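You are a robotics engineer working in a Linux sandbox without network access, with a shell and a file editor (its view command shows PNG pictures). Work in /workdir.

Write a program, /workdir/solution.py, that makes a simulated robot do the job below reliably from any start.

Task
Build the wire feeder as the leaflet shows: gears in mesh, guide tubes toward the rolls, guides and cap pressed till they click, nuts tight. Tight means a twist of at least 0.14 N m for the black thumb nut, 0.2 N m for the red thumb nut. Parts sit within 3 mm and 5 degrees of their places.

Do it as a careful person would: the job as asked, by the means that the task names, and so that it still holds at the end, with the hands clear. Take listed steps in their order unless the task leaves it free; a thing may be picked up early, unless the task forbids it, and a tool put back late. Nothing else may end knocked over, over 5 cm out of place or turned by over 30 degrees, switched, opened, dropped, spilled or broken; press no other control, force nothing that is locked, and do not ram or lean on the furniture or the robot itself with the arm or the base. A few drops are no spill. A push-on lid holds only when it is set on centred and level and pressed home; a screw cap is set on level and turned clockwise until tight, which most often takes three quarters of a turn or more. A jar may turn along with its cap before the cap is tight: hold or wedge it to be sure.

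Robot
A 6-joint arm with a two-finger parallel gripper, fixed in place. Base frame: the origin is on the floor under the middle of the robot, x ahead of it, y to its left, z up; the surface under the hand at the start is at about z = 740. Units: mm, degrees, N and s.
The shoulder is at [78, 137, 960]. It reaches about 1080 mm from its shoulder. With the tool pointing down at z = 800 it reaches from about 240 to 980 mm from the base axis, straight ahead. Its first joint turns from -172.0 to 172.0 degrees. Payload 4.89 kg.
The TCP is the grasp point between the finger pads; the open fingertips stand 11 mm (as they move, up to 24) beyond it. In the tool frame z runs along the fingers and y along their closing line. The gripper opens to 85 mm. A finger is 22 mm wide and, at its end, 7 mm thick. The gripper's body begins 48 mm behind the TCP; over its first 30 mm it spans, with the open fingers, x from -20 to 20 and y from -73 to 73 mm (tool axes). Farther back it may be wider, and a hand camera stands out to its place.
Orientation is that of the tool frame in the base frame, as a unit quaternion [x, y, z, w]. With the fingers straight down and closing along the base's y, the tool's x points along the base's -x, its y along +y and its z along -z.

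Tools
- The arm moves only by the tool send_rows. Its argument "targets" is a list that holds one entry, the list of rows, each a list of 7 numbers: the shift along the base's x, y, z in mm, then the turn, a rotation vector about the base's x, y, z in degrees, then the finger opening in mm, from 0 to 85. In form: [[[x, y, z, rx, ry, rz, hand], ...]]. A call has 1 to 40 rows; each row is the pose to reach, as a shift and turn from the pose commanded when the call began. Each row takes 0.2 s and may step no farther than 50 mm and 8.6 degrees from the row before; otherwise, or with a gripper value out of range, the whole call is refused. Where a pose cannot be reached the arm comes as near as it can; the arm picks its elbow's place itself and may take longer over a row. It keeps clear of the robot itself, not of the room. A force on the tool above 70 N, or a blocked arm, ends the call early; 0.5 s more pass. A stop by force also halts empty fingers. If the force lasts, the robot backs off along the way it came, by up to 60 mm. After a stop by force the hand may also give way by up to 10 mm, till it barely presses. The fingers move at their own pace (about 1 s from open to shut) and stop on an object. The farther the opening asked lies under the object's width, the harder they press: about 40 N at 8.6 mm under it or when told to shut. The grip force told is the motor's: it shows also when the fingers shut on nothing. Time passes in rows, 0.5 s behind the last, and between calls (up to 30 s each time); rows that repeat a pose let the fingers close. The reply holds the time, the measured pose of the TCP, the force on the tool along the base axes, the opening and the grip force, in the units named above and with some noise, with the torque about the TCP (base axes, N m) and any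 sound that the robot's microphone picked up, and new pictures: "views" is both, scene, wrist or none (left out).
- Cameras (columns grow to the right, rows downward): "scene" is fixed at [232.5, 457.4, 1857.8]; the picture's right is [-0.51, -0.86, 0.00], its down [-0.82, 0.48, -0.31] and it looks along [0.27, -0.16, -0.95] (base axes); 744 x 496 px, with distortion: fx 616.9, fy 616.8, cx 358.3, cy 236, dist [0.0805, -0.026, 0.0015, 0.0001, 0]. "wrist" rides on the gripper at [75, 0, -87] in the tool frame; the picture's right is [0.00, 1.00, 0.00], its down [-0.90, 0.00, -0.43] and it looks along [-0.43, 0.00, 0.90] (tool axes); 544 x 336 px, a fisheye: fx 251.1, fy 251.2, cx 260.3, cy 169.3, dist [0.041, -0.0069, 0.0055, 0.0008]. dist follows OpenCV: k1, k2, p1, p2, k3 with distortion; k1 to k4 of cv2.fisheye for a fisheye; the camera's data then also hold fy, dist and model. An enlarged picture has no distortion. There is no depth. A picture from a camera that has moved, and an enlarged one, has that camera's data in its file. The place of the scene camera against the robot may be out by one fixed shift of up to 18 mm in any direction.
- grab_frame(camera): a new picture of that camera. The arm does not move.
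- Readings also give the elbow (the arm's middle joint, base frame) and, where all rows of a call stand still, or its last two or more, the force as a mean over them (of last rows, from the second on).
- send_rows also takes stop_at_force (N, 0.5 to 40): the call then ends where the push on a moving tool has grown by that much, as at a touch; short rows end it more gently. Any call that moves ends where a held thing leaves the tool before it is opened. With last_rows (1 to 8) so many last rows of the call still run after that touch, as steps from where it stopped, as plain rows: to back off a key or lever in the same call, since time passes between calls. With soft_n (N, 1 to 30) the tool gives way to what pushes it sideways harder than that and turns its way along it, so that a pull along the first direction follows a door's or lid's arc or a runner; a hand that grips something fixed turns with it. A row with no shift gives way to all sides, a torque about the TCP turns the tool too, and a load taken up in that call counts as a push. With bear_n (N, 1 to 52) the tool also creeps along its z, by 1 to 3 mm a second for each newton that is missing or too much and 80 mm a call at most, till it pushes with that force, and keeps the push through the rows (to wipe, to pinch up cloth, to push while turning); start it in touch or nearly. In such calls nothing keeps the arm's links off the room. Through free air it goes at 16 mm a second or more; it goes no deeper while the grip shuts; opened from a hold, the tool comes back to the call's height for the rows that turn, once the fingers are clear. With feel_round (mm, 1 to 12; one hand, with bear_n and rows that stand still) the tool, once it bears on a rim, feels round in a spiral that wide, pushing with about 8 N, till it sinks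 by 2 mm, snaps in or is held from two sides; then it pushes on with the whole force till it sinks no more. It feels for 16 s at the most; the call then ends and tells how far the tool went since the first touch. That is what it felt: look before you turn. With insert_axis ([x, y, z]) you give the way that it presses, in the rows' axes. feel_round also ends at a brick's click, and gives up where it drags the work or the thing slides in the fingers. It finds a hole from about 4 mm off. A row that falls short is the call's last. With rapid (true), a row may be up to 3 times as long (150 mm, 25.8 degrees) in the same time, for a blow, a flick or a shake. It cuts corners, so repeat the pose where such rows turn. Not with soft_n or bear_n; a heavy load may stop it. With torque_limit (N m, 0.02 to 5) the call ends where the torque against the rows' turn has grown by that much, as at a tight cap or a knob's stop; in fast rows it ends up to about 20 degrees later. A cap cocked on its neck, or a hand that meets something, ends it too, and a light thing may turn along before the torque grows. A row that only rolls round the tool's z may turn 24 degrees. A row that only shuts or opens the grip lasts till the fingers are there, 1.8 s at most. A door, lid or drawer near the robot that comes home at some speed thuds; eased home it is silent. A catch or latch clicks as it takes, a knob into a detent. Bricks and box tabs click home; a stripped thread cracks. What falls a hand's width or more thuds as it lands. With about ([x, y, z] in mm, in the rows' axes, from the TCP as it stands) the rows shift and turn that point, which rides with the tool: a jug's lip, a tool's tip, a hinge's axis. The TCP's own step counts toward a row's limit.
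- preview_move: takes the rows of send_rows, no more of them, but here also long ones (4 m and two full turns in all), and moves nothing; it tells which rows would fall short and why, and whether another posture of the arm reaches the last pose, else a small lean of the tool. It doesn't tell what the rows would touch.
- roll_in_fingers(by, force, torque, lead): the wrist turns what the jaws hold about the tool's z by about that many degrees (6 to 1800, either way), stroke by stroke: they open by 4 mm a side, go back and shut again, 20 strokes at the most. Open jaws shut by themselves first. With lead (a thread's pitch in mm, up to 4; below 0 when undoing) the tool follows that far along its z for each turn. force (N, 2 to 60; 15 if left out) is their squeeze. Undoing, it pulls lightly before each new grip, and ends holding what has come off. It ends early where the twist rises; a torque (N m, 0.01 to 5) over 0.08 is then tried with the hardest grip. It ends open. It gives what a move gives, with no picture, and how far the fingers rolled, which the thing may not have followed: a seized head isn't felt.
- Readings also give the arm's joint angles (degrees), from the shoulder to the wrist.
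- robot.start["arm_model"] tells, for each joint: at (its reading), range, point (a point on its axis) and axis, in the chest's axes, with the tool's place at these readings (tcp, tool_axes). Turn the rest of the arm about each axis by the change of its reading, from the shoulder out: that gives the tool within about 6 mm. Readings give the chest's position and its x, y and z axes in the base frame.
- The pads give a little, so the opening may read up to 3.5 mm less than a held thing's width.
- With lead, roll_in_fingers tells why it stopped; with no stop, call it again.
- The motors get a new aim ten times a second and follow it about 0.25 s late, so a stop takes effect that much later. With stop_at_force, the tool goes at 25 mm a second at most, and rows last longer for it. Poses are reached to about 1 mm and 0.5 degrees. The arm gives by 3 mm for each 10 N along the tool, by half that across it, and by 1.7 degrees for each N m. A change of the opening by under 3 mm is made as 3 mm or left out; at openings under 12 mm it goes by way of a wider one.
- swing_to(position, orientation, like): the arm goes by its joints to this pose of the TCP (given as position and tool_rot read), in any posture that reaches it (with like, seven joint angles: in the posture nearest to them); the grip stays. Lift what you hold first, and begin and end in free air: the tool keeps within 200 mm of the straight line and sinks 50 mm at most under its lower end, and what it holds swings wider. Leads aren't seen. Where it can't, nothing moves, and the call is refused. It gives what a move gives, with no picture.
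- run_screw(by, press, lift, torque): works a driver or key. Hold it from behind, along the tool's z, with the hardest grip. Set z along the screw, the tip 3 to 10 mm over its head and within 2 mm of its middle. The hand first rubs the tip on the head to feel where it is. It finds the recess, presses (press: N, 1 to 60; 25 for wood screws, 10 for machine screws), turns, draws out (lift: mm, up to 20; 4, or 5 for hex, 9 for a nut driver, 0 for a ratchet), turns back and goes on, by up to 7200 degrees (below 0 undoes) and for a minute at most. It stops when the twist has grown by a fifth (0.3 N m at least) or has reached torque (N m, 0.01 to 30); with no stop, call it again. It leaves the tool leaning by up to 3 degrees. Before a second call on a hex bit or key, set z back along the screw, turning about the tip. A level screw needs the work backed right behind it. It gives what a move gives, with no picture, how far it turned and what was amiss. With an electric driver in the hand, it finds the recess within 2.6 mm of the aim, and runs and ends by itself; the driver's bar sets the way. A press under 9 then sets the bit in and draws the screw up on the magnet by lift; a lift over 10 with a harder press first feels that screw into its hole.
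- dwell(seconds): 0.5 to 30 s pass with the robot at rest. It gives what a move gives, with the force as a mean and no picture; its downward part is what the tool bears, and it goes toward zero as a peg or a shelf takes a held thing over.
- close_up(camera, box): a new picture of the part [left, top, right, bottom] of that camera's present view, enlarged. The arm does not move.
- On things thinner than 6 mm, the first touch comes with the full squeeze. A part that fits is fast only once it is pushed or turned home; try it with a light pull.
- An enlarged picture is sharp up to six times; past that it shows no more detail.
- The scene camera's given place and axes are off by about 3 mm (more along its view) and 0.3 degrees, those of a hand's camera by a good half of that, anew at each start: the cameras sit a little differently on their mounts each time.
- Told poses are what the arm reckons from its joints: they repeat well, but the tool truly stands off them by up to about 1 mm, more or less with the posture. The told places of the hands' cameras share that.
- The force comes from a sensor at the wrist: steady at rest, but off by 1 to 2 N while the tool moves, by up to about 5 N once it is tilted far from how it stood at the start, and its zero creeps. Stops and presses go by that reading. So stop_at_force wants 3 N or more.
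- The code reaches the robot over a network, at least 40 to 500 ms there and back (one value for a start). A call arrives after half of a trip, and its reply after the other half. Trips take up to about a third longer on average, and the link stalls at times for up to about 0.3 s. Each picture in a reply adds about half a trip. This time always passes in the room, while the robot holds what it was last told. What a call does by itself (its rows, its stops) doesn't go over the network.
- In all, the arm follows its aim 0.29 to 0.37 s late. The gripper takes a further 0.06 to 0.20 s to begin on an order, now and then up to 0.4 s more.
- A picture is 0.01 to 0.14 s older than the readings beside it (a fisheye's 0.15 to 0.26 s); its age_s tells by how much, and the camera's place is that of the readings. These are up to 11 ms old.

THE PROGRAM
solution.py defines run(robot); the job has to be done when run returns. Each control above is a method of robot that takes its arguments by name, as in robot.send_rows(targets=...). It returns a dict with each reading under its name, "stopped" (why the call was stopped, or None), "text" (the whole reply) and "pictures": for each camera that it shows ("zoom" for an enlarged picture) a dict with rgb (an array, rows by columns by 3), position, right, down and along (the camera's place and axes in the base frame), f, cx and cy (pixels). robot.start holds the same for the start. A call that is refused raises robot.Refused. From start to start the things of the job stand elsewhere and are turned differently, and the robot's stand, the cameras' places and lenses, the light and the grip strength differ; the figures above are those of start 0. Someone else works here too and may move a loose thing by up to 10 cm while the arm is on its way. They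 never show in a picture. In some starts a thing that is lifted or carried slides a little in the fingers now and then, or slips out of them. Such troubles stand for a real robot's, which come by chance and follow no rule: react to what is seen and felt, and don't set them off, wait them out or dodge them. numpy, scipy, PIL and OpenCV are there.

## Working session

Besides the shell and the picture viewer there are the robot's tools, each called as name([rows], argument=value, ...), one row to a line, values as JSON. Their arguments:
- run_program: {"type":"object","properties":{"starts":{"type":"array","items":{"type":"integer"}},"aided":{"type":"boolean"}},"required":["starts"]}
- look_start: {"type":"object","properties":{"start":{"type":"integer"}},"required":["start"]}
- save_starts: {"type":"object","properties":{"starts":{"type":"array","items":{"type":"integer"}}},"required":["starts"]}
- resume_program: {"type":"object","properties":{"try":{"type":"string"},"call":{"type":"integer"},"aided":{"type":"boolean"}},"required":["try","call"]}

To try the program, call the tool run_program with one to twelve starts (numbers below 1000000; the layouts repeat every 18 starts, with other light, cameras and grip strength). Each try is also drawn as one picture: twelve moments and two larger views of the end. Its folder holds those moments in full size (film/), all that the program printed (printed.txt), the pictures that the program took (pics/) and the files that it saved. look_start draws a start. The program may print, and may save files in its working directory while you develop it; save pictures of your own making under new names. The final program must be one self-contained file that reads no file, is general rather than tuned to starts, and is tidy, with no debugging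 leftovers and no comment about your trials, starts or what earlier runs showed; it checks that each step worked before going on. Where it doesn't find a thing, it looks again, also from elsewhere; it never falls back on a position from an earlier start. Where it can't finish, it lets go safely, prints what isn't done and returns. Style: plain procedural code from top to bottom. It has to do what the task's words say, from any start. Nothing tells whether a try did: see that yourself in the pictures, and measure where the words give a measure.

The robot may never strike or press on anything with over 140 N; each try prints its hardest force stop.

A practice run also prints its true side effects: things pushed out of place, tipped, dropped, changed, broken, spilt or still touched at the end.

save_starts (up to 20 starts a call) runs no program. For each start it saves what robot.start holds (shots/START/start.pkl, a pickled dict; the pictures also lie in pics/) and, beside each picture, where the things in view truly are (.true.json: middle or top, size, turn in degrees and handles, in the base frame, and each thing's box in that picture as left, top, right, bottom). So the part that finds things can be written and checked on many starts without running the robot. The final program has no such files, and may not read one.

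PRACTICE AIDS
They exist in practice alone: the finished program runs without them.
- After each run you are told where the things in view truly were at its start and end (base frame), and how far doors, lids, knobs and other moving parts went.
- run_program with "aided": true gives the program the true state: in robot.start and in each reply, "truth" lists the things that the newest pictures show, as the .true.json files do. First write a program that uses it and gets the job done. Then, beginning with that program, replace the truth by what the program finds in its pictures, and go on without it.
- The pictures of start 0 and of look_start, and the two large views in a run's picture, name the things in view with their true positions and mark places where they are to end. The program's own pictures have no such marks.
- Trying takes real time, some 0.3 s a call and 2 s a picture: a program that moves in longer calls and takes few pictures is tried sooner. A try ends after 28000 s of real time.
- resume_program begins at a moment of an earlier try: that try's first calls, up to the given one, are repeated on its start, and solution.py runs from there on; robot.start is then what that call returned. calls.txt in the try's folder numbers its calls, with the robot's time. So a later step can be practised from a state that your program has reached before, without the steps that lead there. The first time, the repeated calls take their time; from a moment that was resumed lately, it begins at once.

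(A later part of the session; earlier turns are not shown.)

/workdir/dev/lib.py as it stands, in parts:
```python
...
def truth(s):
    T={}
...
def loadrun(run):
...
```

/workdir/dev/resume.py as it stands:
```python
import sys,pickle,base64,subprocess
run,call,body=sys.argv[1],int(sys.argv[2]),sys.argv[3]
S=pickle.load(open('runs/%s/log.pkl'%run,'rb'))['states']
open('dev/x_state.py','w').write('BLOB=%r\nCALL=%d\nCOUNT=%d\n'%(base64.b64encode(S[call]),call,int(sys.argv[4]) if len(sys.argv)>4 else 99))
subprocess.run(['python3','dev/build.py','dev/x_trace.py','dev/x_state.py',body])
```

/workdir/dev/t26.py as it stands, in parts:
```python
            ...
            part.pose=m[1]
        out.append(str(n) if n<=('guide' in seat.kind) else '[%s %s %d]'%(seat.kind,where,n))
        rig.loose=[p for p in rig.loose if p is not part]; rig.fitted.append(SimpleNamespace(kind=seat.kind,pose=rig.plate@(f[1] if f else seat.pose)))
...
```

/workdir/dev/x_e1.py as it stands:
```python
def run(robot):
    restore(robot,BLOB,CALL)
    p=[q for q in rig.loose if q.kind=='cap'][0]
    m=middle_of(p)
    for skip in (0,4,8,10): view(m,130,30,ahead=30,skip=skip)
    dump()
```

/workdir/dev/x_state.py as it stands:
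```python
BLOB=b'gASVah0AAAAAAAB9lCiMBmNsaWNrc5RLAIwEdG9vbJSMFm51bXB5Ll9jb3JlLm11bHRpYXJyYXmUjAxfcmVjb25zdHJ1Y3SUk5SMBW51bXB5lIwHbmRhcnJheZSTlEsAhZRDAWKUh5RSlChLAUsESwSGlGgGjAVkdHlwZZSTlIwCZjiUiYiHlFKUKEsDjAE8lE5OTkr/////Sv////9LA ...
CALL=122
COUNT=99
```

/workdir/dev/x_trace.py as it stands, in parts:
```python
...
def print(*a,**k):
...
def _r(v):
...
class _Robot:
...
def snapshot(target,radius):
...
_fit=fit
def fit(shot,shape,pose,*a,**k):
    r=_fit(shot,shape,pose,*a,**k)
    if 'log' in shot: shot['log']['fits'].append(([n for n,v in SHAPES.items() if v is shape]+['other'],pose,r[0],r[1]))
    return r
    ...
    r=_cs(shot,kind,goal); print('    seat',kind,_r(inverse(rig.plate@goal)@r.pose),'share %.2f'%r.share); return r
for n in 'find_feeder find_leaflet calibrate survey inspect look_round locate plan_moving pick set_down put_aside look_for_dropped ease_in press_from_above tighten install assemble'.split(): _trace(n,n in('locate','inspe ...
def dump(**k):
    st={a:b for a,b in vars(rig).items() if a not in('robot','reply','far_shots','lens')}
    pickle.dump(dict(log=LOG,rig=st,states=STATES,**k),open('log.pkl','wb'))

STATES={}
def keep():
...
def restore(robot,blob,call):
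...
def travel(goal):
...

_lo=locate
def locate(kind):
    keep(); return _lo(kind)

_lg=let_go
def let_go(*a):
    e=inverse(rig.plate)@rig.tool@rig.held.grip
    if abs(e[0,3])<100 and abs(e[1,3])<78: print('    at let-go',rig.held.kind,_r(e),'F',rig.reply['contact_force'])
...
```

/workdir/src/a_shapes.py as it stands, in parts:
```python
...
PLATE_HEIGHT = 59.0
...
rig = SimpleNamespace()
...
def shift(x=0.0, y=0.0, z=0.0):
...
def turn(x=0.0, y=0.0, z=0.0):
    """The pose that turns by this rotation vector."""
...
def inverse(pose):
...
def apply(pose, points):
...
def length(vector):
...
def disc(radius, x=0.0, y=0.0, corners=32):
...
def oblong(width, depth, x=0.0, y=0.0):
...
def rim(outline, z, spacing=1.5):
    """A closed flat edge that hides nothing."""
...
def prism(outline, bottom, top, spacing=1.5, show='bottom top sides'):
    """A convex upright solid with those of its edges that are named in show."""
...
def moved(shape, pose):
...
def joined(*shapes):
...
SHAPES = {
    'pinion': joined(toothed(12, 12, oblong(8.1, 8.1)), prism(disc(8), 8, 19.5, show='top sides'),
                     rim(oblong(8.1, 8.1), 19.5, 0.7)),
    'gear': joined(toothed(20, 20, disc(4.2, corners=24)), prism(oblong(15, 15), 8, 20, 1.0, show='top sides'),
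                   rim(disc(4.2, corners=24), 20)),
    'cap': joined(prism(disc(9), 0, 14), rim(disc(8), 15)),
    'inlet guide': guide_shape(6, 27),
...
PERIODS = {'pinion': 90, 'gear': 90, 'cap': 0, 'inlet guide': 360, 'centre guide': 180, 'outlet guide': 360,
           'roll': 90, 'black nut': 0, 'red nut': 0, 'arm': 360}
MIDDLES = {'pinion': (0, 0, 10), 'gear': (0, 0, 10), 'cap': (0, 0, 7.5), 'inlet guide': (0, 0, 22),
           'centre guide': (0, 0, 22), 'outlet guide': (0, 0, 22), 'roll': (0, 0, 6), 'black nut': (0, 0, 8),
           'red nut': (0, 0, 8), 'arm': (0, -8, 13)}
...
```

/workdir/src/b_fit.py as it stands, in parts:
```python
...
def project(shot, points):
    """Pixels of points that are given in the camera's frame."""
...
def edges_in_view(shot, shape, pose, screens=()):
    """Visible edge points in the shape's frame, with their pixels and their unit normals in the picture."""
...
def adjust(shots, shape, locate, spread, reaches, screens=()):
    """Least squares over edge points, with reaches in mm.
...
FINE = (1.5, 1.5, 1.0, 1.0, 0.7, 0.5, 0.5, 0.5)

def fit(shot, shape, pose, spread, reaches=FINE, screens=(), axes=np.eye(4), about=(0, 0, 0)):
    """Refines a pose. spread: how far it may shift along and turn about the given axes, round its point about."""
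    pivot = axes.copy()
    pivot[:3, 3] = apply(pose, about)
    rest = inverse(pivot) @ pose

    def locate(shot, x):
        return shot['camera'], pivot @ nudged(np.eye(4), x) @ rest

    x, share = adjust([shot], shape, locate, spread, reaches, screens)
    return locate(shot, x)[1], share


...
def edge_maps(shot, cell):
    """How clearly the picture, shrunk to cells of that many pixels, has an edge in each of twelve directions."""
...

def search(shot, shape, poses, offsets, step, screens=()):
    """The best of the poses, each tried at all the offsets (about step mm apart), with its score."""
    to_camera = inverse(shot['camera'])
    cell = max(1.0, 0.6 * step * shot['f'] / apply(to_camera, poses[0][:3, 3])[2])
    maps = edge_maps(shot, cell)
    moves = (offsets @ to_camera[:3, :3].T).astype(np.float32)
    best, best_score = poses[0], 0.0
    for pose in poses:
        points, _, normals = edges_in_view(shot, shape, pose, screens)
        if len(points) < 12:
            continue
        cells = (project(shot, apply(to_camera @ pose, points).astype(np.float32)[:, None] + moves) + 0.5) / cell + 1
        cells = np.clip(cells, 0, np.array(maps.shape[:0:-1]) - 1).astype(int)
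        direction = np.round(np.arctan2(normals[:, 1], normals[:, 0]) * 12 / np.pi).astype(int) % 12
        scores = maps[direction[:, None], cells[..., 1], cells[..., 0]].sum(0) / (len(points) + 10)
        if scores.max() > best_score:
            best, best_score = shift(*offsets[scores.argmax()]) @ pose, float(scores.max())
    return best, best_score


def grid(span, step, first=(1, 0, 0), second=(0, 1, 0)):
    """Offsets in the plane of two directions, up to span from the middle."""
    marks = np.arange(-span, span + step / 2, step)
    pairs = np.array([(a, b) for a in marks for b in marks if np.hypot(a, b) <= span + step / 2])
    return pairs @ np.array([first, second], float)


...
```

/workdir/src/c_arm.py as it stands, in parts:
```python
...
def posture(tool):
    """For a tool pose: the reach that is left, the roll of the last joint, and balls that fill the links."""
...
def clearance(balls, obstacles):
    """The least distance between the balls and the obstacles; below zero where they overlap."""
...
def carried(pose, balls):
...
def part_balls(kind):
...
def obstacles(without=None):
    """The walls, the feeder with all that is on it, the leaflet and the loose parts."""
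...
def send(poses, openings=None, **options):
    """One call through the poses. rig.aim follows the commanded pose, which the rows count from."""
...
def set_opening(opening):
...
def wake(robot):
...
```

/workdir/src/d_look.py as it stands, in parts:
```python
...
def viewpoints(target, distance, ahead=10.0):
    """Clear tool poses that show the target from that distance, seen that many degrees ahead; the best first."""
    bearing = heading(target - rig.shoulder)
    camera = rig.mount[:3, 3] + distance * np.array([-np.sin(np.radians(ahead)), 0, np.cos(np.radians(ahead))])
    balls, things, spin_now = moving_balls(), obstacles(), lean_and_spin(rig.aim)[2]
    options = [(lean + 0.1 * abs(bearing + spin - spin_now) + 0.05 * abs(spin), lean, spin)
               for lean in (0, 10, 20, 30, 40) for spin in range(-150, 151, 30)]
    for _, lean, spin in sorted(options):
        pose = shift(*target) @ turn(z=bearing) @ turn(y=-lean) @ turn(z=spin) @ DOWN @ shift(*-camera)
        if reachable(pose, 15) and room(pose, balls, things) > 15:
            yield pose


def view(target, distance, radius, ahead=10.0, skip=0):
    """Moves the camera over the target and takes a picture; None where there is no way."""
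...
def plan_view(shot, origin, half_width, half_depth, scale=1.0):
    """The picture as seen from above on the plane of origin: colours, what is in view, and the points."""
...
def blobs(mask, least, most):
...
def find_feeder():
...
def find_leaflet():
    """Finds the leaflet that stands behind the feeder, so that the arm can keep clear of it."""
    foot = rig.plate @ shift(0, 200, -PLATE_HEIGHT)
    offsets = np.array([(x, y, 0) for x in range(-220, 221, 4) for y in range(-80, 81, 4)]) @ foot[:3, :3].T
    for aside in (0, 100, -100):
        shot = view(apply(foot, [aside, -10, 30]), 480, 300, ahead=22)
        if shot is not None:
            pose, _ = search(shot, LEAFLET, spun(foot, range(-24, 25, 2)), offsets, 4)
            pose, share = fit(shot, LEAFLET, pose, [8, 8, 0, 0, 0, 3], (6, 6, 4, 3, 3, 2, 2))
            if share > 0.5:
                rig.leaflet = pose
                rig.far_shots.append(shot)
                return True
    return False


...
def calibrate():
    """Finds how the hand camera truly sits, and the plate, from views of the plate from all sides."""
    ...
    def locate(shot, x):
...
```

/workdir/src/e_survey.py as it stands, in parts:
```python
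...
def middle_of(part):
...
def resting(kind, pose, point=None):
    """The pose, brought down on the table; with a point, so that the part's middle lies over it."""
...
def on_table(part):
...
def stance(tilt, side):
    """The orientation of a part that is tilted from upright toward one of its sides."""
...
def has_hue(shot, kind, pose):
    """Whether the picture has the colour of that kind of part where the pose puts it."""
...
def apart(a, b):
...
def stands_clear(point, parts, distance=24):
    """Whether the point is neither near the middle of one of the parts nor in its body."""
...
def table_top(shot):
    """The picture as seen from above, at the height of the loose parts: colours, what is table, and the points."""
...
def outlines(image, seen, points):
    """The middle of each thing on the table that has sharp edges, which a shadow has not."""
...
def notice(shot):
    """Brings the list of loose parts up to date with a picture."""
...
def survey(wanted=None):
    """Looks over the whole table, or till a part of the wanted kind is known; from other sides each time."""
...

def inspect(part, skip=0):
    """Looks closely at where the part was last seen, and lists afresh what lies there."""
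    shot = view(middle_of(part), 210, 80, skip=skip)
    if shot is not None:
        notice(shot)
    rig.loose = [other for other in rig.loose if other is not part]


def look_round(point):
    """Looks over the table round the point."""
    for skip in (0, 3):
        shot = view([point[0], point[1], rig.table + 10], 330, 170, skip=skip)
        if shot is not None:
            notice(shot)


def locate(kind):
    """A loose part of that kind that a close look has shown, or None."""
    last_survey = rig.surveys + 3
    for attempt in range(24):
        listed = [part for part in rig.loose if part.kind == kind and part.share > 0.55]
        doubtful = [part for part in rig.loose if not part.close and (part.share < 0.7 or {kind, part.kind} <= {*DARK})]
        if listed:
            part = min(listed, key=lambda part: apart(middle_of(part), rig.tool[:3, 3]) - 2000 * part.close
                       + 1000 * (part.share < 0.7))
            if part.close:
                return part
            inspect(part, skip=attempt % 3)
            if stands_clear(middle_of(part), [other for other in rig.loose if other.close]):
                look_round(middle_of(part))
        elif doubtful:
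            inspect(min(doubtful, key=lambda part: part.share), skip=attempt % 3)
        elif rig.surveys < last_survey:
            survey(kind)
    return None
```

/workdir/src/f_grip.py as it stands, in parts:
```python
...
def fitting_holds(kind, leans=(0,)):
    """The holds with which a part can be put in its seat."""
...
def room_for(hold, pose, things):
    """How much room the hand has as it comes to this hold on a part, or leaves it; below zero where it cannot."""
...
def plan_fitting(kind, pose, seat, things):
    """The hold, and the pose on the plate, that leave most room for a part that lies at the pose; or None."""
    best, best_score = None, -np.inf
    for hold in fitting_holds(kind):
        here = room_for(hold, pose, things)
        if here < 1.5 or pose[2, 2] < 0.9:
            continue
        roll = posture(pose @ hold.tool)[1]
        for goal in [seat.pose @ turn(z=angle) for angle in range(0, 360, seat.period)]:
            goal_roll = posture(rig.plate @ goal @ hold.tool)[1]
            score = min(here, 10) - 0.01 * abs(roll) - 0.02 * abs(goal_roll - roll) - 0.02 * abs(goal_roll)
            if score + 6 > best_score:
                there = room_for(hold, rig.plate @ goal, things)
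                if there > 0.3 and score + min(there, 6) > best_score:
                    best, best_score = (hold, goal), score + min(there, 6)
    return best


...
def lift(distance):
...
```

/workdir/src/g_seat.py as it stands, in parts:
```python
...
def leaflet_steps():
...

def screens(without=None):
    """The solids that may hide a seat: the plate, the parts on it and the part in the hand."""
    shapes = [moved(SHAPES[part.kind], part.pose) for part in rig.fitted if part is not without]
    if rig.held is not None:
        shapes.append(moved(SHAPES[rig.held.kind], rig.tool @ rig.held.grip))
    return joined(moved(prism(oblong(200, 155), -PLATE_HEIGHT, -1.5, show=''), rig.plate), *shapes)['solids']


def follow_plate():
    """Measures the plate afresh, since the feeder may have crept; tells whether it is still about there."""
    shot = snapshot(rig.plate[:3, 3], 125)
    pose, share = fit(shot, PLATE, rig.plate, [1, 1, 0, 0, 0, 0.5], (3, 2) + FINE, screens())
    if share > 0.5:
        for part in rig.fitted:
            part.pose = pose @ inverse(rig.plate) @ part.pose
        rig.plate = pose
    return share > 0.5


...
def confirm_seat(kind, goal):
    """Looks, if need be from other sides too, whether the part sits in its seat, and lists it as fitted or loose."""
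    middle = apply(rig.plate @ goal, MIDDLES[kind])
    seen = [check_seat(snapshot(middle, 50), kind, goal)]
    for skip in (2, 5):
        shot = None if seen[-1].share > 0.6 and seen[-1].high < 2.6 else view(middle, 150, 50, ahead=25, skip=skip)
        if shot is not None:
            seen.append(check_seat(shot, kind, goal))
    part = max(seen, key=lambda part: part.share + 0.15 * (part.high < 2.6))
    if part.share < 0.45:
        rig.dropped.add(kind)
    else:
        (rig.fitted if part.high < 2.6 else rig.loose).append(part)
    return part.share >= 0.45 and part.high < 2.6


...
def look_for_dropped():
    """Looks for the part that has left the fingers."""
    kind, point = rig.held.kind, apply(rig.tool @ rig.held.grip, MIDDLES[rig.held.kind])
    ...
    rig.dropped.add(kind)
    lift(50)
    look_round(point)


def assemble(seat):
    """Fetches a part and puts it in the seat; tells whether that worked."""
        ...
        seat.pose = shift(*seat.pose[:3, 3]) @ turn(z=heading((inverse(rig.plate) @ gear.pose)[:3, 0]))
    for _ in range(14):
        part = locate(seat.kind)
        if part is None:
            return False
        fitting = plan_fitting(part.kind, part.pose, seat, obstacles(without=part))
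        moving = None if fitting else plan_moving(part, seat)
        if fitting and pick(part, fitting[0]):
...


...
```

resume_program(try="028_start16", call=122)

```text
start 16: the program ran to its end; ended at 282 s after 0 calls; force stops 0; side effects: none; picture: runs/029_start16/film.png
truly, at the start (base frame, mm): black pinion middle [497.0, 417.0, 750.0], turned 15.0 degrees; cream gear middle [604.0, 704.0, 750.0], turned 61.0 degrees; steel feed roll middle [736.0, -279.0, 746.0], turned -81.0 degrees; green pressure arm middle [610.0, 8.0, 753.0], turned -132.0 degrees; cream gear middle [488.0, 177.0, 750.0], turned 88.0 degrees; steel feed roll middle [454.0, -224.0, 746.0], turned 72.0 degrees; green pressure arm middle [489.0, 79.0, 753.0], turned -114.0 degrees; black thumb nut middle [537.0, -103.0, 748.0], turned -159.0 degrees; red thumb nut middle [697.0, -214.0, 748.0], turned -158.0 degrees; black thumb nut middle [654.0, -97.0, 748.0], turned -25.0 degrees; red thumb nut middle [705.0, -128.0, 748.0], turned 93.0 degrees; white inlet guide middle [820.0, 455.0, 749.0], turned -60.0 degrees; blue centre guide middle [690.0, 501.0, 749.0], turned -38.0 degrees; brass outlet guide middle [614.0, 542.0, 749.0], turned -165.0 degrees; yellow shaft cap middle [439.0, 294.0, 747.0], turned -12.0 degrees; wire feeder body middle [625.0, 192.0, 783.0], turned -90.0 degrees
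truly, at the end (base frame, mm): black pinion middle [581.0, 215.0, 810.0], turned 4.0 degrees; cream gear middle [593.0, 185.0, 810.0], turned 28.0 degrees; steel feed roll middle [736.0, -279.0, 746.0], turned -81.0 degrees; green pressure arm middle [610.0, 8.0, 753.0], turned -132.0 degrees; cream gear middle [593.0, 245.0, 810.0], turned 133.0 degrees; steel feed roll middle [454.0, -224.0, 746.0], turned 72.0 degrees; green pressure arm middle [489.0, 79.0, 753.0], turned -114.0 degrees; black thumb nut middle [537.0, -103.0, 748.0], turned -159.0 degrees; red thumb nut middle [697.0, -214.0, 748.0], turned -158.0 degrees; black thumb nut middle [654.0, -97.0, 748.0], turned -25.0 degrees; red thumb nut middle [705.0, -128.0, 748.0], turned 93.0 degrees; white inlet guide middle [820.0, 455.0, 749.0], turned -60.0 degrees; blue centre guide middle [690.0, 501.0, 749.0], turned -38.0 degrees; brass outlet guide middle [614.0, 542.0, 749.0], turned -165.0 degrees; yellow shaft cap middle [444.0, 296.0, 749.0], turned 9.0 degrees; wire feeder body middle [625.0, 192.0, 783.0], turned -90.0 degrees
```

```bash
cd /workdir; for s in 0 12 14 13; do grep -B1 plan_moving runs/028_start$s/trace.txt | grep -o 'locate ([a-z ]*)' | tr '\n' ' '; echo; done; cat > dev/t27.py <<'E'
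from lib import *
L=loadrun('028_start12'); rig.misses=[]; rig.held=None; rig.fitted=[]; rig.plate=rig.bench.copy(); rig.gap=rig.opening=85
rig.loose=[SimpleNamespace(kind=k,pose=resting(k,T),share=1,close=True) for k,T in truth(12)]
print(len(rig.loose))
for part in rig.loose:
    if part.kind in('pinion','cap','arm'):
        print(part.kind,part.pose[:3,3],[round(room_for(h,part.pose,obstacles(part)),1) for h in fitting_holds(part.kind)][::3],[round(posture(part.pose@h.tool)[0]) for h in fitting_holds(part.kind)][:1])
E
python3 dev/t27.py; sed -i 's/view(m,130,30,ahead=30/view(m,180,30,ahead=35/' dev/x_e1.py; python3 dev/resume.py 028_start16 122 dev/x_e1.py
```

```text
locate (pinion) locate (gear) locate (inlet guide) locate (centre guide) locate (centre guide) locate (outlet guide) locate (outlet guide) locate (red nut) 
locate (pinion) locate (cap) locate (inlet guide) locate (inlet guide) locate (centre guide) locate (outlet guide) locate (arm) locate (arm) 
locate (gear) locate (inlet guide) locate (inlet guide) locate (centre guide) locate (outlet guide) locate (outlet guide) locate (roll) locate (arm) 
locate (cap) locate (inlet guide) locate (inlet guide) locate (centre guide) locate (centre guide) locate (outlet guide) 
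15
pinion [874.   524.   738.86] [-1.0, -1.0, -1.0, -1.0, -1.0, -1.0, -1.0, -1.0] [-43]
arm [730.39 -66.53 738.86] [-1.0] [257]
arm [ 717.   -154.12  738.86] [-1.0] [255]
cap [750.   603.   738.86] [-1.0, -1.0, -1.0, -1.0, -1.0, -1.0, -1.0, -1.0] [9]
```

resume_program(try="028_start16", call=122)

```text
start 16: the program ran to its end; ended at 299 s after 9 calls; force stops 0; side effects: none; picture: runs/030_start16/film.png
truly, at the start (base frame, mm): black pinion middle [497.0, 417.0, 750.0], turned 15.0 degrees; cream gear middle [604.0, 704.0, 750.0], turned 61.0 degrees; steel feed roll middle [736.0, -279.0, 746.0], turned -81.0 degrees; green pressure arm middle [610.0, 8.0, 753.0], turned -132.0 degrees; cream gear middle [488.0, 177.0, 750.0], turned 88.0 degrees; steel feed roll middle [454.0, -224.0, 746.0], turned 72.0 degrees; green pressure arm middle [489.0, 79.0, 753.0], turned -114.0 degrees; black thumb nut middle [537.0, -103.0, 748.0], turned -159.0 degrees; red thumb nut middle [697.0, -214.0, 748.0], turned -158.0 degrees; black thumb nut middle [654.0, -97.0, 748.0], turned -25.0 degrees; red thumb nut middle [705.0, -128.0, 748.0], turned 93.0 degrees; white inlet guide middle [820.0, 455.0, 749.0], turned -60.0 degrees; blue centre guide middle [690.0, 501.0, 749.0], turned -38.0 degrees; brass outlet guide middle [614.0, 542.0, 749.0], turned -165.0 degrees; yellow shaft cap middle [439.0, 294.0, 747.0], turned -12.0 degrees; wire feeder body middle [625.0, 192.0, 783.0], turned -90.0 degrees
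truly, at the end (base frame, mm): black pinion middle [581.0, 215.0, 810.0], turned 4.0 degrees; cream gear middle [593.0, 185.0, 810.0], turned 28.0 degrees; steel feed roll middle [736.0, -279.0, 746.0], turned -81.0 degrees; green pressure arm middle [610.0, 8.0, 753.0], turned -132.0 degrees; cream gear middle [593.0, 245.0, 810.0], turned 133.0 degrees; steel feed roll middle [454.0, -224.0, 746.0], turned 72.0 degrees; green pressure arm middle [489.0, 79.0, 753.0], turned -114.0 degrees; black thumb nut middle [537.0, -103.0, 748.0], turned -159.0 degrees; red thumb nut middle [697.0, -214.0, 748.0], turned -158.0 degrees; black thumb nut middle [654.0, -97.0, 748.0], turned -25.0 degrees; red thumb nut middle [705.0, -128.0, 748.0], turned 93.0 degrees; white inlet guide middle [820.0, 455.0, 749.0], turned -60.0 degrees; blue centre guide middle [690.0, 501.0, 749.0], turned -38.0 degrees; brass outlet guide middle [614.0, 542.0, 749.0], turned -165.0 degrees; yellow shaft cap middle [444.0, 296.0, 749.0], turned 9.0 degrees; wire feeder body middle [625.0, 192.0, 783.0], turned -90.0 degrees
```

```bash
cd /workdir; grep -A3 'inspect (<kind=red' runs/025_start23/trace.txt | cut -c1-140; RAW=1 SZ=330 python3 dev/show.py runs/030_start16 0-999
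```

```text
#480 t1362   inspect (<kind=red nut pose=P(463.7 214.2 738.8|0.0 0.0 0.0) share=0.92 close=False>) -> None 
#480 t1362  locate (red nut) -> <kind=red nut pose=P(464.0 214.2 738.8|0.0 0.0 0.0) share=0.89 close=True> 
#485 t1375  pick  -> True 
    plate P(0.1 0.1 -0.0|-0.0 0.0 -0.2) share 1.00
```

View /workdir/pics/v.png

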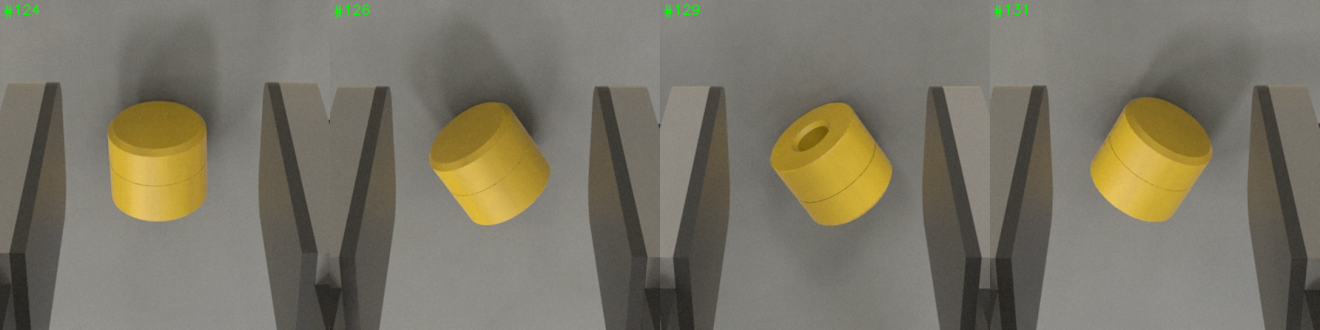

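```bash
cd /workdir; python3 - <<'E'
p='src/a_shapes.py'; s=open(p).read()
s=s.replace("rim(disc(8), 15)),","rim(disc(8), 15), rim(disc(3.4), 0)),")
open(p,'w').write(s)
p='src/d_look.py'; s=open(p).read()
s=s.replace("options = [(lean + 0.1","options = [(abs(lean) + 0.1").replace("for lean in (0, 10, 20, 30, 40) for","for lean in (0, 10, 20, 30, 40, -15, -30) for")
open(p,'w').write(s)
E
sed -i "s/out.append(str(n) if n<=('guide' in seat.kind) else/out.append(str(n) if n<=2 else/" dev/t26.py
for seed in 1 2 3; do (python3 dev/t26.py $seed 100 0 & python3 dev/t26.py $seed 100 1; wait) | sed 's/\[[0-9, ]*\] [0-9]*s$//' | grep '\['; done
```

```text
028_start21 0000221[roll [538, 150] 9]0000000 
028_start9 000[cap [-331, 207] 9]11100001100 
023_start1 [pinion [-594, 12] 9]00011101010000 
023_start1 [pinion [-545, 105] 9]10011100000000 
028_start0 [pinion [-340, 315] 9]01011200000100 
```

```bash
cd /workdir; for f in runs/02[2-8]_*/trace.txt; do grep -A3 -B6 'slipped' $f | egrep 'left the tool|slipped|pick  ->' | grep -v 'TRAVEL' | sed "s/^/$(echo $f | cut -d/ -f2) /" | sed 's/F \[.*gap/gap/' | cut -c1-150; done; grep -h 'grip change' runs/028*/trace.txt | awk '{gsub(/[\[\]]/,""); if ($5>1.5||$5<-1.5||$3>1||$3<-1||$4>1.5||$4<-1.5||$7>2||$7<-2) print}' | cut -c1-120
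```

```text
025_start23    #214 send_rows {} [315.2 9.5 -1.8] gap 26.0 | stopped in row 4: the held thing left the tool
025_start23 #214 t454  pick  -> False 
025_start23 The roll slipped out of the fingers.
025_start4 #142 t313  pick  -> True 
025_start4    #143 send_rows {} [-97.5 -101.1 111.7] gap 0.0 | heard: thud / stopped in row 8: the held thing left the tool
025_start4 The centre guide slipped out of the fingers.
025_start4 #212 t458  pick  -> True 
025_start4    #213 send_rows {} [168.7 41.0 111.0] gap 0.0 | stopped in row 5: the held thing left the tool
025_start4 The roll slipped out of the fingers.
025_start7 #244 t498  pick  -> True 
025_start7    #245 send_rows {} [266.9 52.0 111.3] gap 0.0 | heard: thud / stopped in row 6: the held thing left the tool
025_start7 The roll slipped out of the fingers.
025_start7 #409 t1100  pick  -> True 
025_start7    #410 send_rows {} [224.1 -6.5 110.8] gap 0.0 | heard: thud / stopped in row 7: the held thing left the tool
025_start7 The arm slipped out of the fingers.
025_start7 #447 t1217  pick  -> True 
025_start7    #448 send_rows {} [292.6 114.2 111.0] gap 0.0 | heard: thud / stopped in row 5: the held thing left the tool
025_start7 The red nut slipped out of the fingers.
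028_start16    #104 send_rows {} [-79.8 -184.6 1.0] gap 0.0 | stopped in row 4: the held thing left the tool
028_start16 #104 t240  pick  -> False 
028_start16 The cap slipped out of the fingers.
028_start17 #119 t262  pick  -> True 
028_start17    #120 send_rows {} [-269.5 50.6 70.6] gap 0.0 | stopped in row 7: the held thing left the tool
028_start17 The inlet guide slipped out of the fingers.
028_start8 #189 t372  pick  -> True 
028_start8    #190 send_rows {} [-364.0 -193.5 20.8] gap 0.0 | stopped in row 13: the held thing left the tool
028_start8 The outlet guide slipped out of the fingers.
    grip change 0.0 -0.1 -1.8 -0.0 0.0 -0.2 shares 0.98 0.98 1.00 gap 12.0 N 41.1 
    grip change -0.0 -0.5 -1.7 -0.0 -0.0 1.2 shares 0.60 0.60 0.67 gap 11.8 N 30.7 
    grip change -0.0 0.5 -1.9 -0.0 -0.0 0.0 shares 0.85 0.85 0.76 gap 17.6 N 42.4 
    grip change -0.0 -0.2 -2.9 0.0 -0.0 0.1 shares 0.96 0.96 1.00 gap 11.9 N 24.5 
    grip change -0.0 -0.0 -1.7 -0.0 -0.0 -0.1 shares 0.85 0.85 1.00 gap 12.1 N 34.6 
    grip change 0.0 -0.2 -1.6 -0.0 -0.0 0.1 shares 0.72 0.72 0.88 gap 11.9 N 39.0 
    grip change -0.0 0.0 -1.7 -0.0 -0.0 -0.4 shares 0.86 0.86 0.80 gap 12.0 N 39.0 
    grip change 0.0 -0.4 -1.8 0.0 -0.0 0.3 shares 0.69 0.69 0.98 gap 12.0 N 38.6 
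```

```bash
cd /workdir; python3 - <<'E'
import re
p='src/b_fit.py'; s=open(p).read()
s=s.replace("def fit(shot, shape, pose, spread,","def fit(shots, shape, pose, spread,")
s=s.replace('''    x, share = adjust([shot], shape, locate, spread, reaches, screens)
    return locate(shot, x)[1], share''','''    x, share = adjust(shots, shape, locate, spread, reaches, screens)
    return locate(shots[0], x)[1], share''')
old=s[s.index('def search('):s.index('def grid(')]
new='''def matches(shot, shape, poses, offsets, step, screens=()):
    """How well the picture's edges bear out each of the poses at each of the offsets, which lie about step mm apart."""
    to_camera = inverse(shot['camera'])
    cell = max(1.0, 0.6 * step * shot['f'] / apply(to_camera, poses[0][:3, 3])[2])
    maps = edge_maps(shot, cell)
    moves = (offsets @ to_camera[:3, :3].T).astype(np.float32)
    scores = np.zeros((len(poses), len(offsets)), np.float32)
    for pose, row in zip(poses, scores):
        points, _, normals = edges_in_view(shot, shape, pose, screens)
        if len(points) < 12:
            continue
        cells = (project(shot, apply(to_camera @ pose, points).astype(np.float32)[:, None] + moves) + 0.5) / cell + 1
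        cells = np.clip(cells, 0, np.array(maps.shape[:0:-1]) - 1).astype(int)
        direction = np.round(np.arctan2(normals[:, 1], normals[:, 0]) * 12 / np.pi).astype(int) % 12
        row[:] = maps[direction[:, None], cells[..., 1], cells[..., 0]].sum(0) / (len(points) + 10)
    return scores


def search(shot, shape, poses, offsets, step, screens=()):
    """The best of the poses at the best of the offsets."""
    pose, offset = divmod(matches(shot, shape, poses, offsets, step, screens).argmax(), len(offsets))
    return shift(*offsets[offset]) @ poses[pose]


'''
s=s.replace(old,new); open(p,'w').write(s)
for p in ('src/b_fit.py','src/d_look.py','src/e_survey.py','src/f_grip.py','src/g_seat.py'):
    s=open(p).read()
    s=re.sub(r'(?<![a-z])fit\(shot, ','fit([shot], ',s); s=s.replace('pose, _ = search(','pose = search(')
    open(p,'w').write(s)

p='src/e_survey.py'; s=open(p).read()
old=s[s.index('def inspect('):s.index('def look_round(')]
new='''def all_orientations(kind):
    """Orientations of a part, about 15 degrees apart."""
    return [turn(z=yaw) @ stance(tilt, side) for tilt in range(0, 181, 15) for side in range(0, PERIODS[kind] or 1, 15)
            for yaw in np.linspace(0, 360, int(24 * np.sin(np.radians(tilt))) + 1, endpoint=False)]


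def views_round(point):
    """Three pictures of the point, from sides that lie far apart."""
    poses, shots = list(viewpoints(point, 200, 22))[:24], []
    while poses and len(shots) < 3:
        poses.sort(key=lambda pose: -min([length((pose @ rig.mount - shot['camera'])[:3, 3]) for shot in shots] + [999]))
        if travel(poses.pop(0)):
            shots.append(snapshot(point, 55))
    return shots


def any_pose(shots, kind, point):
    """The part of that kind that best explains the pictures round the point, however it leans; or None."""
    things, hidden_by = obstacles(), screens()
    floor = PLATE_HEIGHT * (point[2] > rig.plate[2, 3])
    poses = [shift(z=floor) @ resting(kind, orientation, point) for orientation in all_orientations(kind)]
    offsets = np.vstack([grid(12, 3) + [0, 0, height] for height in range(0, 31, 3)])
    scores = sum(matches(shot, SHAPES[kind], poses, offsets, 3) for shot in shots)
    found = []
    for k in np.argsort(-scores.max(1))[:60]:
        pose = shift(*offsets[scores[k].argmax()]) @ poses[k]
        pose, share = fit(shots, SHAPES[kind], pose, [3, 3, 3, 8, 8, 8], (4, 3, 3, 2, 2) + FINE, hidden_by, about=MIDDLES[kind])
        if clearance(carried(pose, part_balls(kind)), things) > -5 and has_hue(shots[0], kind, pose):
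            found.append(SimpleNamespace(kind=kind, pose=pose, share=share, close=True))
    return max(found, key=lambda part: part.share, default=None)


def study(kind, point):
    """Lists a fallen part of that kind, if one lies round the point."""
    rig.opening = 85.0
    shots = views_round(point)
    part = any_pose(shots, kind, point) if len(shots) > 1 else None
    if part is not None and part.share > 0.55:
        rig.loose.append(part)


def watch_feeder():
    """Takes the picture against which a part that falls on the feeder will stand out."""
    rig.opening = 85.0
    rig.watched = view(rig.plate[:3, 3], 280, 135)


def search_feeder(kind):
    """Looks for a fallen part where the feeder differs most from its last picture."""
    rig.opening = 85.0
    if rig.watched is None or not travel(rig.watched['read']):
        return
    shots = rig.watched, snapshot(rig.watched['target'], rig.watched['radius'])
    (old, seen, points), (new, _, _) = (plan_view(shot, rig.plate @ shift(z=15), 104, 82) for shot in shots)
    change = np.log(cv2.GaussianBlur(new + 8, (0, 0), 1) / cv2.GaussianBlur(old + 8, (0, 0), 1))
    change = seen * np.abs(change - np.median(change, (0, 1))).max(2).clip(0, 0.5)
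    spots = blobs(cv2.morphologyEx((change > 0.15).astype(np.uint8), cv2.MORPH_CLOSE, np.ones((5, 5))), 100, 9000)
    if spots:
        spot = max(spots, key=lambda spot: change[spot].sum())
        study(kind, np.average(points[spot], 0, change[spot] ** 2))


def inspect(part, skip=0):
    """Looks closely at where the part was last seen, and lists afresh what lies there."""
    point, wanted = middle_of(part), rig.steps[0].kind
    shot = view(point, 210, 80, skip=skip) if on_table(part) else None
    if shot is not None:
        notice(shot)
    rig.loose = [other for other in rig.loose if other is not part]
    if not on_table(part):
        search_feeder(part.kind)
    elif wanted in rig.dropped and shot is not None and all(other.kind != wanted for other in rig.loose):
        for spot in outlines(*table_top(shot)):
            if apart(spot, point) < 30 and stands_clear(spot, rig.loose):
                study(wanted, spot)


'''
s=s.replace(old,new)
s=s.replace("            part = min(listed, key=lambda part: apart(middle_of(part), rig.tool[:3, 3]) - 2000 * part.close\n                       + 1000 * (part.share < 0.7))",
"            part = min(listed, key=lambda part: (on_table(part), not part.close, part.share < 0.7,\n                                                 apart(middle_of(part), rig.tool[:3, 3])))")
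open(p,'w').write(s)

p='src/g_seat.py'; s=open(p).read()
old=s[s.index('def screens('):s.index('def follow_plate(')]
s=s.replace(old,'')
scr='''def screens():
    """The solids that may hide a part on the feeder: the plate, the parts fitted to it and the part in the hand."""
    shapes = [moved(SHAPES[part.kind], part.pose) for part in rig.fitted]
    if rig.held is not None:
        shapes.append(moved(SHAPES[rig.held.kind], rig.tool @ rig.held.grip))
    return joined(moved(prism(oblong(200, 155), -PLATE_HEIGHT, -1.5, show=''), rig.plate), *shapes)['solids']


'''
s=s.replace('''    if part.share < 0.45:
        rig.dropped.add(kind)
''','''    if part.share < 0.45:
        rig.dropped.add(kind)
        search_feeder(kind)
''')
s=s.replace('''    lift(50)
    look_round(point)
''','''    lift(50)
    look_round(point)
    search_feeder(kind)
''')
s=s.replace('''    for _ in range(14):
        part = locate(seat.kind)''','''    watch_feeder()
    for _ in range(14):
        part = locate(seat.kind)''')
s=s.replace("        fitting = plan_fitting(part.kind, part.pose, seat, obstacles(without=part))\n","        fitting = on_table(part) and plan_fitting(part.kind, part.pose, seat, obstacles(without=part))\n")
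open(p,'w').write(s)
p='src/e_survey.py'; s=open(p).read()
s=s.replace('def all_orientations(',scr+'def all_orientations('); open(p,'w').write(s)
p='src/f_grip.py'; s=open(p).read()
s=s.replace("if here < 1.5 or pose[2, 2] < 0.9:","if here < 1.5 or pose[2, 2] < 0.99:"); open(p,'w').write(s)

p='dev/x_trace.py'; s=open(p).read()
s=s.replace('''def fit(shot,shape,pose,*a,**k):
    r=_fit(shot,shape,pose,*a,**k)
    if 'log' in shot: shot''','''def fit(shots,shape,pose,*a,**k):
    r=_fit(shots,shape,pose,*a,**k)
    for shot in shots:
      if 'log' in shot: shot''')
s=s.replace("not in('robot','reply','far_shots','lens')","not in('robot','reply','far_shots','lens','watched')")
s=s.replace("survey inspect look_round","survey inspect search_feeder any_pose look_round")
s=s.replace("_lo=locate\ndef locate(kind):\n    keep(); return _lo(kind)","_lo=locate\ndef locate(kind):\n    keep(); return _lo(kind)\n_ap=any_pose\ndef any_pose(shots,kind,point):\n    r=_ap(shots,kind,point); STUDIES.append((kind,point,[s['log']['call'] for s in shots],r,list(rig.fitted),list(rig.loose),rig.plate)); return r\nSTUDIES=[]")
s=s.replace("states=STATES,","states=STATES,studies=STUDIES,")
open(p,'w').write(s)
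E
cat > dev/x_drop.py <<'E'
_inst=install
_rng=np.random.default_rng(SEED); _done=set()
def install(seat,goal):
    n=len(rig.fitted)
    if n in _done or n not in DROPS: return _inst(seat,goal)
    _done.add(n); held=rig.held
    at=[_rng.uniform(-85,85),_rng.uniform(-62,62)]
    g=goal.copy(); g[:3,3]=at[0],at[1],_rng.uniform(55,75)
    if not travel(rig.plate@g@inverse(held.grip)): return _inst(seat,goal)
    print('FAKE DROP',seat.kind,_r(g)); set_opening(held.hold.width+20); send([rig.aim]*3); set_opening(0)
    return False
def run(robot):
    if 'BLOB' in globals(): restore(robot,BLOB,CALL)
    else:
        wake(_Robot(robot)); find_feeder(); find_leaflet(); calibrate(); rig.steps=leaflet_steps(); survey()
    try:
        rig.steps=leaflet_steps()[len(rig.fitted):]
        for _ in range(COUNT):
            if not (rig.steps and assemble(rig.steps[0])): break
            rig.steps.pop(0)
        keep()
    finally: dump(); builtins.print(len(rig.fitted))
E
cat > dev/x_opt.py <<'E'
SEED=None; DROPS=set(range(15)); COUNT=15
E
python3 dev/build.py dev/x_trace.py dev/x_opt.py dev/x_drop.py; python3 dev/t14.py 025_start28 | cut -c1-100 | head -3
```

```text
21 230 9.2s centre 0.90/0, black  0.90/1, outlet 0.70/1, black  0.39/4
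23 230 3.7s gear 0.86/0, gear 0.84/1, !!roll 0.33/13
25 230 6.6s inlet  0.91/2, gear 0.84/1, !!roll 0.25/1
```

run_program(starts=[11,13,6,9])

```text
start 11: the program ran to its end; ended at 1557 s after 511 calls; force stops 0; side effects: none; picture: runs/031_start11/film.png
truly, at the start (base frame, mm): black pinion middle [497.0, 139.0, 750.0], turned 148.0 degrees; cream gear middle [508.0, 550.0, 750.0], turned 9.0 degrees; steel feed roll middle [557.0, -77.0, 746.0], turned 48.0 degrees; green pressure arm middle [726.0, 34.0, 753.0], turned 7.0 degrees; cream gear middle [448.0, 227.0, 750.0], turned -108.0 degrees; steel feed roll middle [632.0, -275.0, 746.0], turned 90.0 degrees; green pressure arm middle [668.0, -137.0, 753.0], turned -13.0 degrees; black thumb nut middle [649.0, 89.0, 748.0], turned -3.0 degrees; red thumb nut middle [488.0, -136.0, 748.0], turned -81.0 degrees; black thumb nut middle [842.0, 64.0, 748.0], turned -91.0 degrees; red thumb nut middle [476.0, -79.0, 748.0], turned -108.0 degrees; white inlet guide middle [698.0, 616.0, 749.0], turned 45.0 degrees; blue centre guide middle [643.0, 440.0, 749.0], turned 161.0 degrees; brass outlet guide middle [532.0, 757.0, 749.0], turned -21.0 degrees; yellow shaft cap middle [672.0, 678.0, 747.0], turned -111.0 degrees; wire feeder body middle [625.0, 242.0, 783.0], turned -90.0 degrees
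truly, at the end (base frame, mm): black pinion middle [581.0, 265.0, 810.0], turned -180.0 degrees; cream gear middle [593.0, 235.0, 810.0], turned -62.0 degrees; steel feed roll middle [557.0, -77.0, 746.0], turned 48.0 degrees; green pressure arm middle [726.0, 34.0, 753.0], turned 7.0 degrees; cream gear middle [593.0, 295.0, 810.0], turned -118.0 degrees; steel feed roll middle [632.0, -275.0, 746.0], turned 90.0 degrees; green pressure arm middle [668.0, -137.0, 753.0], turned -13.0 degrees; black thumb nut middle [649.0, 89.0, 748.0], turned -3.0 degrees; red thumb nut middle [488.0, -136.0, 748.0], turned -81.0 degrees; black thumb nut middle [842.0, 64.0, 748.0], turned -91.0 degrees; red thumb nut middle [476.0, -79.0, 748.0], turned -108.0 degrees; white inlet guide middle [612.0, 332.0, 812.0], turned -91.0 degrees; blue centre guide middle [730.0, 266.0, 750.0], turned -61.0 degrees; yellow shaft cap middle [580.0, 265.0, 827.0], turned -124.0 degrees; wire feeder body middle [624.0, 242.0, 783.0], turned -90.0 degrees; leaflet middle [892.0, 363.0, 873.0], turned -106.0 degrees
5

start 13: the program ran to its end; ended at 990 s after 257 calls; force stops 0; side effects: none; picture: runs/031_start13/film.png
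truly, at the start (base frame, mm): black pinion middle [801.0, 217.0, 750.0], turned -119.0 degrees; cream gear middle [585.0, 648.0, 750.0], turned -147.0 degrees; steel feed roll middle [863.0, -105.0, 746.0], turned 131.0 degrees; green pressure arm middle [659.0, 39.0, 753.0], turned -113.0 degrees; cream gear middle [667.0, 656.0, 750.0], turned -90.0 degrees; steel feed roll middle [546.0, -47.0, 746.0], turned 132.0 degrees; green pressure arm middle [567.0, -139.0, 753.0], turned -117.0 degrees; black thumb nut middle [615.0, -233.0, 748.0], turned 124.0 degrees; red thumb nut middle [532.0, 14.0, 748.0], turned -159.0 degrees; black thumb nut middle [863.0, 34.0, 748.0], turned -5.0 degrees; red thumb nut middle [564.0, 70.0, 748.0], turned -77.0 degrees; white inlet guide middle [721.0, 478.0, 749.0], turned 58.0 degrees; blue centre guide middle [632.0, 526.0, 749.0], turned 49.0 degrees; brass outlet guide middle [512.0, 458.0, 749.0], turned 89.0 degrees; yellow shaft cap middle [785.0, 646.0, 747.0], turned 77.0 degrees; wire feeder body middle [675.0, 242.0, 783.0], turned -90.0 degrees
truly, at the end (base frame, mm): black pinion middle [798.0, 90.0, 752.0], turned -37.0 degrees; cream gear middle [585.0, 648.0, 750.0], turned -147.0 degrees; steel feed roll middle [863.0, -105.0, 746.0], turned 131.0 degrees; green pressure arm middle [659.0, 39.0, 753.0], turned -113.0 degrees; cream gear middle [667.0, 656.0, 750.0], turned -90.0 degrees; steel feed roll middle [546.0, -47.0, 746.0], turned 132.0 degrees; green pressure arm middle [567.0, -139.0, 753.0], turned -117.0 degrees; black thumb nut middle [615.0, -233.0, 748.0], turned 124.0 degrees; red thumb nut middle [532.0, 14.0, 748.0], turned -159.0 degrees; black thumb nut middle [863.0, 34.0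, 748.0], turned -5.0 degrees; red thumb nut middle [564.0, 70.0, 748.0], turned -77.0 degrees; white inlet guide middle [721.0, 478.0, 749.0], turned 58.0 degrees; blue centre guide middle [632.0, 526.0, 749.0], turned 49.0 degrees; yellow shaft cap middle [785.0, 646.0, 747.0], turned 77.0 degrees; wire feeder body middle [674.0, 242.0, 783.0], turned -90.0 degrees; leaflet middle [966.0, 334.0, 873.0], turned -93.0 degrees
0

start 6: the program ran to its end; ended at 3010 s after 1129 calls; force stops 0; side effects: none; picture: runs/031_start6/film.png
truly, at the start (base frame, mm): black pinion middle [776.0, 529.0, 750.0], turned -48.0 degrees; cream gear middle [749.0, 605.0, 750.0], turned -28.0 degrees; steel feed roll middle [907.0, 213.0, 746.0], turned 41.0 degrees; green pressure arm middle [513.0, 220.0, 753.0], turned 93.0 degrees; cream gear middle [563.0, 487.0, 750.0], turned 79.0 degrees; steel feed roll middle [830.0, 126.0, 746.0], turned 155.0 degrees; green pressure arm middle [723.0, 81.0, 753.0], turned 150.0 degrees; black thumb nut middle [658.0, 140.0, 748.0], turned 7.0 degrees; red thumb nut middle [667.0, -119.0, 748.0], turned -75.0 degrees; black thumb nut middle [954.0, -31.0, 748.0], turned -130.0 degrees; red thumb nut middle [708.0, -39.0, 748.0], turned -37.0 degrees; white inlet guide middle [648.0, 313.0, 749.0], turned -107.0 degrees; blue centre guide middle [692.0, 473.0, 749.0], turned -158.0 degrees; brass outlet guide middle [689.0, 708.0, 749.0], turned 117.0 degrees; yellow shaft cap middle [583.0, 381.0, 747.0], turned 48.0 degrees
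truly, at the end (base frame, mm): black pinion middle [731.0, 315.0, 810.0], turned -92.0 degrees; cream gear middle [743.0, 345.0, 810.0], turned -27.0 degrees; steel feed roll middle [743.0, 344.0, 814.0], turned 153.0 degrees; green pressure arm middle [800.0, 285.0, 811.0], turned -90.0 degrees; cream gear middle [743.0, 285.0, 810.0], turned 46.0 degrees; steel feed roll middle [743.0, 284.0, 814.0], turned 136.0 degrees; green pressure arm middle [800.0, 345.0, 811.0], turned -90.0 degrees; black thumb nut middle [743.0, 285.0, 829.0], turned 112.0 degrees; red thumb nut middle [808.0, 285.0, 828.0], turned 85.0 degrees; black thumb nut middle [743.0, 345.0, 829.0], turned 159.0 degrees; red thumb nut middle [808.0, 345.0, 828.0], turned -93.0 degrees; white inlet guide middle [762.0, 382.0, 812.0], turned -91.0 degrees; blue centre guide middle [762.0, 315.0, 812.0], turned 90.0 degrees; brass outlet guide middle [762.0, 248.0, 812.0], turned -90.0 degrees; yellow shaft cap middle [731.0, 315.0, 827.0], turned 46.0 degrees; wire feeder body middle [775.0, 292.0, 783.0], turned -90.0 degrees
15

start 9: the program crashed; ended at 2016 s after 825 calls; force stops 0; side effects: feeder nut is still touched; picture: runs/031_start9/film.png
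truly, at the start (base frame, mm): black pinion middle [853.0, 343.0, 750.0], turned 143.0 degrees; cream gear middle [643.0, 509.0, 750.0], turned -6.0 degrees; steel feed roll middle [507.0, 152.0, 746.0], turned -118.0 degrees; green pressure arm middle [864.0, -138.0, 753.0], turned -85.0 degrees; cream gear middle [577.0, 416.0, 750.0], turned 168.0 degrees; steel feed roll middle [853.0, 199.0, 746.0], turned -110.0 degrees; green pressure arm middle [913.0, 73.0, 753.0], turned -11.0 degrees; black thumb nut middle [639.0, -6.0, 748.0], turned 149.0 degrees; red thumb nut middle [636.0, 127.0, 748.0], turned -57.0 degrees; black thumb nut middle [689.0, -67.0, 748.0], turned 81.0 degrees; red thumb nut middle [733.0, -150.0, 748.0], turned 151.0 degrees; white inlet guide middle [675.0, 579.0, 749.0], turned -133.0 degrees; blue centre guide middle [771.0, 746.0, 749.0], turned -78.0 degrees; brass outlet guide middle [754.0, 638.0, 749.0], turned -138.0 degrees; yellow shaft cap middle [861.0, 575.0, 747.0], turned -137.0 degrees; wire feeder body middle [725.0, 292.0, 783.0], turned -90.0 degrees
truly, at the end (base frame, mm): black pinion middle [680.0, 315.0, 810.0], turned -177.0 degrees; cream gear middle [693.0, 285.0, 810.0], turned -44.0 degrees; steel feed roll middle [693.0, 345.0, 814.0], turned -46.0 degrees; green pressure arm middle [864.0, -138.0, 753.0], turned -85.0 degrees; cream gear middle [693.0, 345.0, 810.0], turned 44.0 degrees; steel feed roll middle [693.0, 284.0, 814.0], turned 46.0 degrees; green pressure arm middle [913.0, 73.0, 753.0], turned -11.0 degrees; black thumb nut middle [693.0, 345.0, 829.0], turned -165.0 degrees; red thumb nut middle [636.0, 127.0, 748.0], turned -57.0 degrees; black thumb nut middle [693.0, 285.0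, 829.0], turned -144.0 degrees; red thumb nut middle [733.0, -150.0, 748.0], turned 151.0 degrees; white inlet guide middle [712.0, 382.0, 812.0], turned -91.0 degrees; blue centre guide middle [712.0, 315.0, 812.0], turned 89.0 degrees; brass outlet guide middle [712.0, 248.0, 812.0], turned -90.0 degrees; yellow shaft cap middle [680.0, 315.0, 827.0], turned -167.0 degrees; wire feeder body middle [724.0, 292.0, 783.0], turned -90.0 degrees
10
Traceback (most recent call last):
  File "solution.py", line 1829, in run
    if not (rig.steps and assemble(rig.steps[0])): break
                          ~~~~~~~~^^^^^^^^^^^^^^
  File "solution.py", line 1727, in g
    try: r=f(*a,**k)
           ~^^^^^^^^
  File "solution.py", line 1672, in assemble
    if holding() and install(seat, fitting[1]):
                     ~~~~~~~^^^^^^^^^^^^^^^^^^
  File "solution.py", line 1815, in install
    if n in _done or n not in DROPS: return _inst(seat,goal)
                                            ~~~~~^^^^^^^^^^^
  File "solution.py", line 1727, in g
    try: r=f(*a,**k)
           ~^^^^^^^^
  File "solution.py", line 1633, in install
    done = holding() and tighten(seat)
                         ~~~~~~~^^^^^^
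  File "solution.py", line 1727, in g
    try: r=f(*a,**k)
           ~^^^^^^^^
  File "solution.py", line 1608, in tighten
    reply = send([tool_at(begin - angle, angle) for angle in angles], torque_limit=1.9 * tight if snug else 0.08)
  File "solution.py", line 600, in send
    reply = note(rig.robot.send_rows(targets=[[[float(value) for value in row] for row in rows]], **options))
                 ~~~~~~~~~~~~~~~~~~~^^^^^^^^^^^^^^^^^^^^^^^^^^^^^^^^^^^^^^^^^^^^^^^^^^^^^^^^^^^^^^^^^^^^^^^^
  File "solution.py", line 1739, in g
    CALLS[0]+=1; r=f(**k)
                   ~^^^^^
Refused: row 1 steps farther than a row can; nothing moved
```

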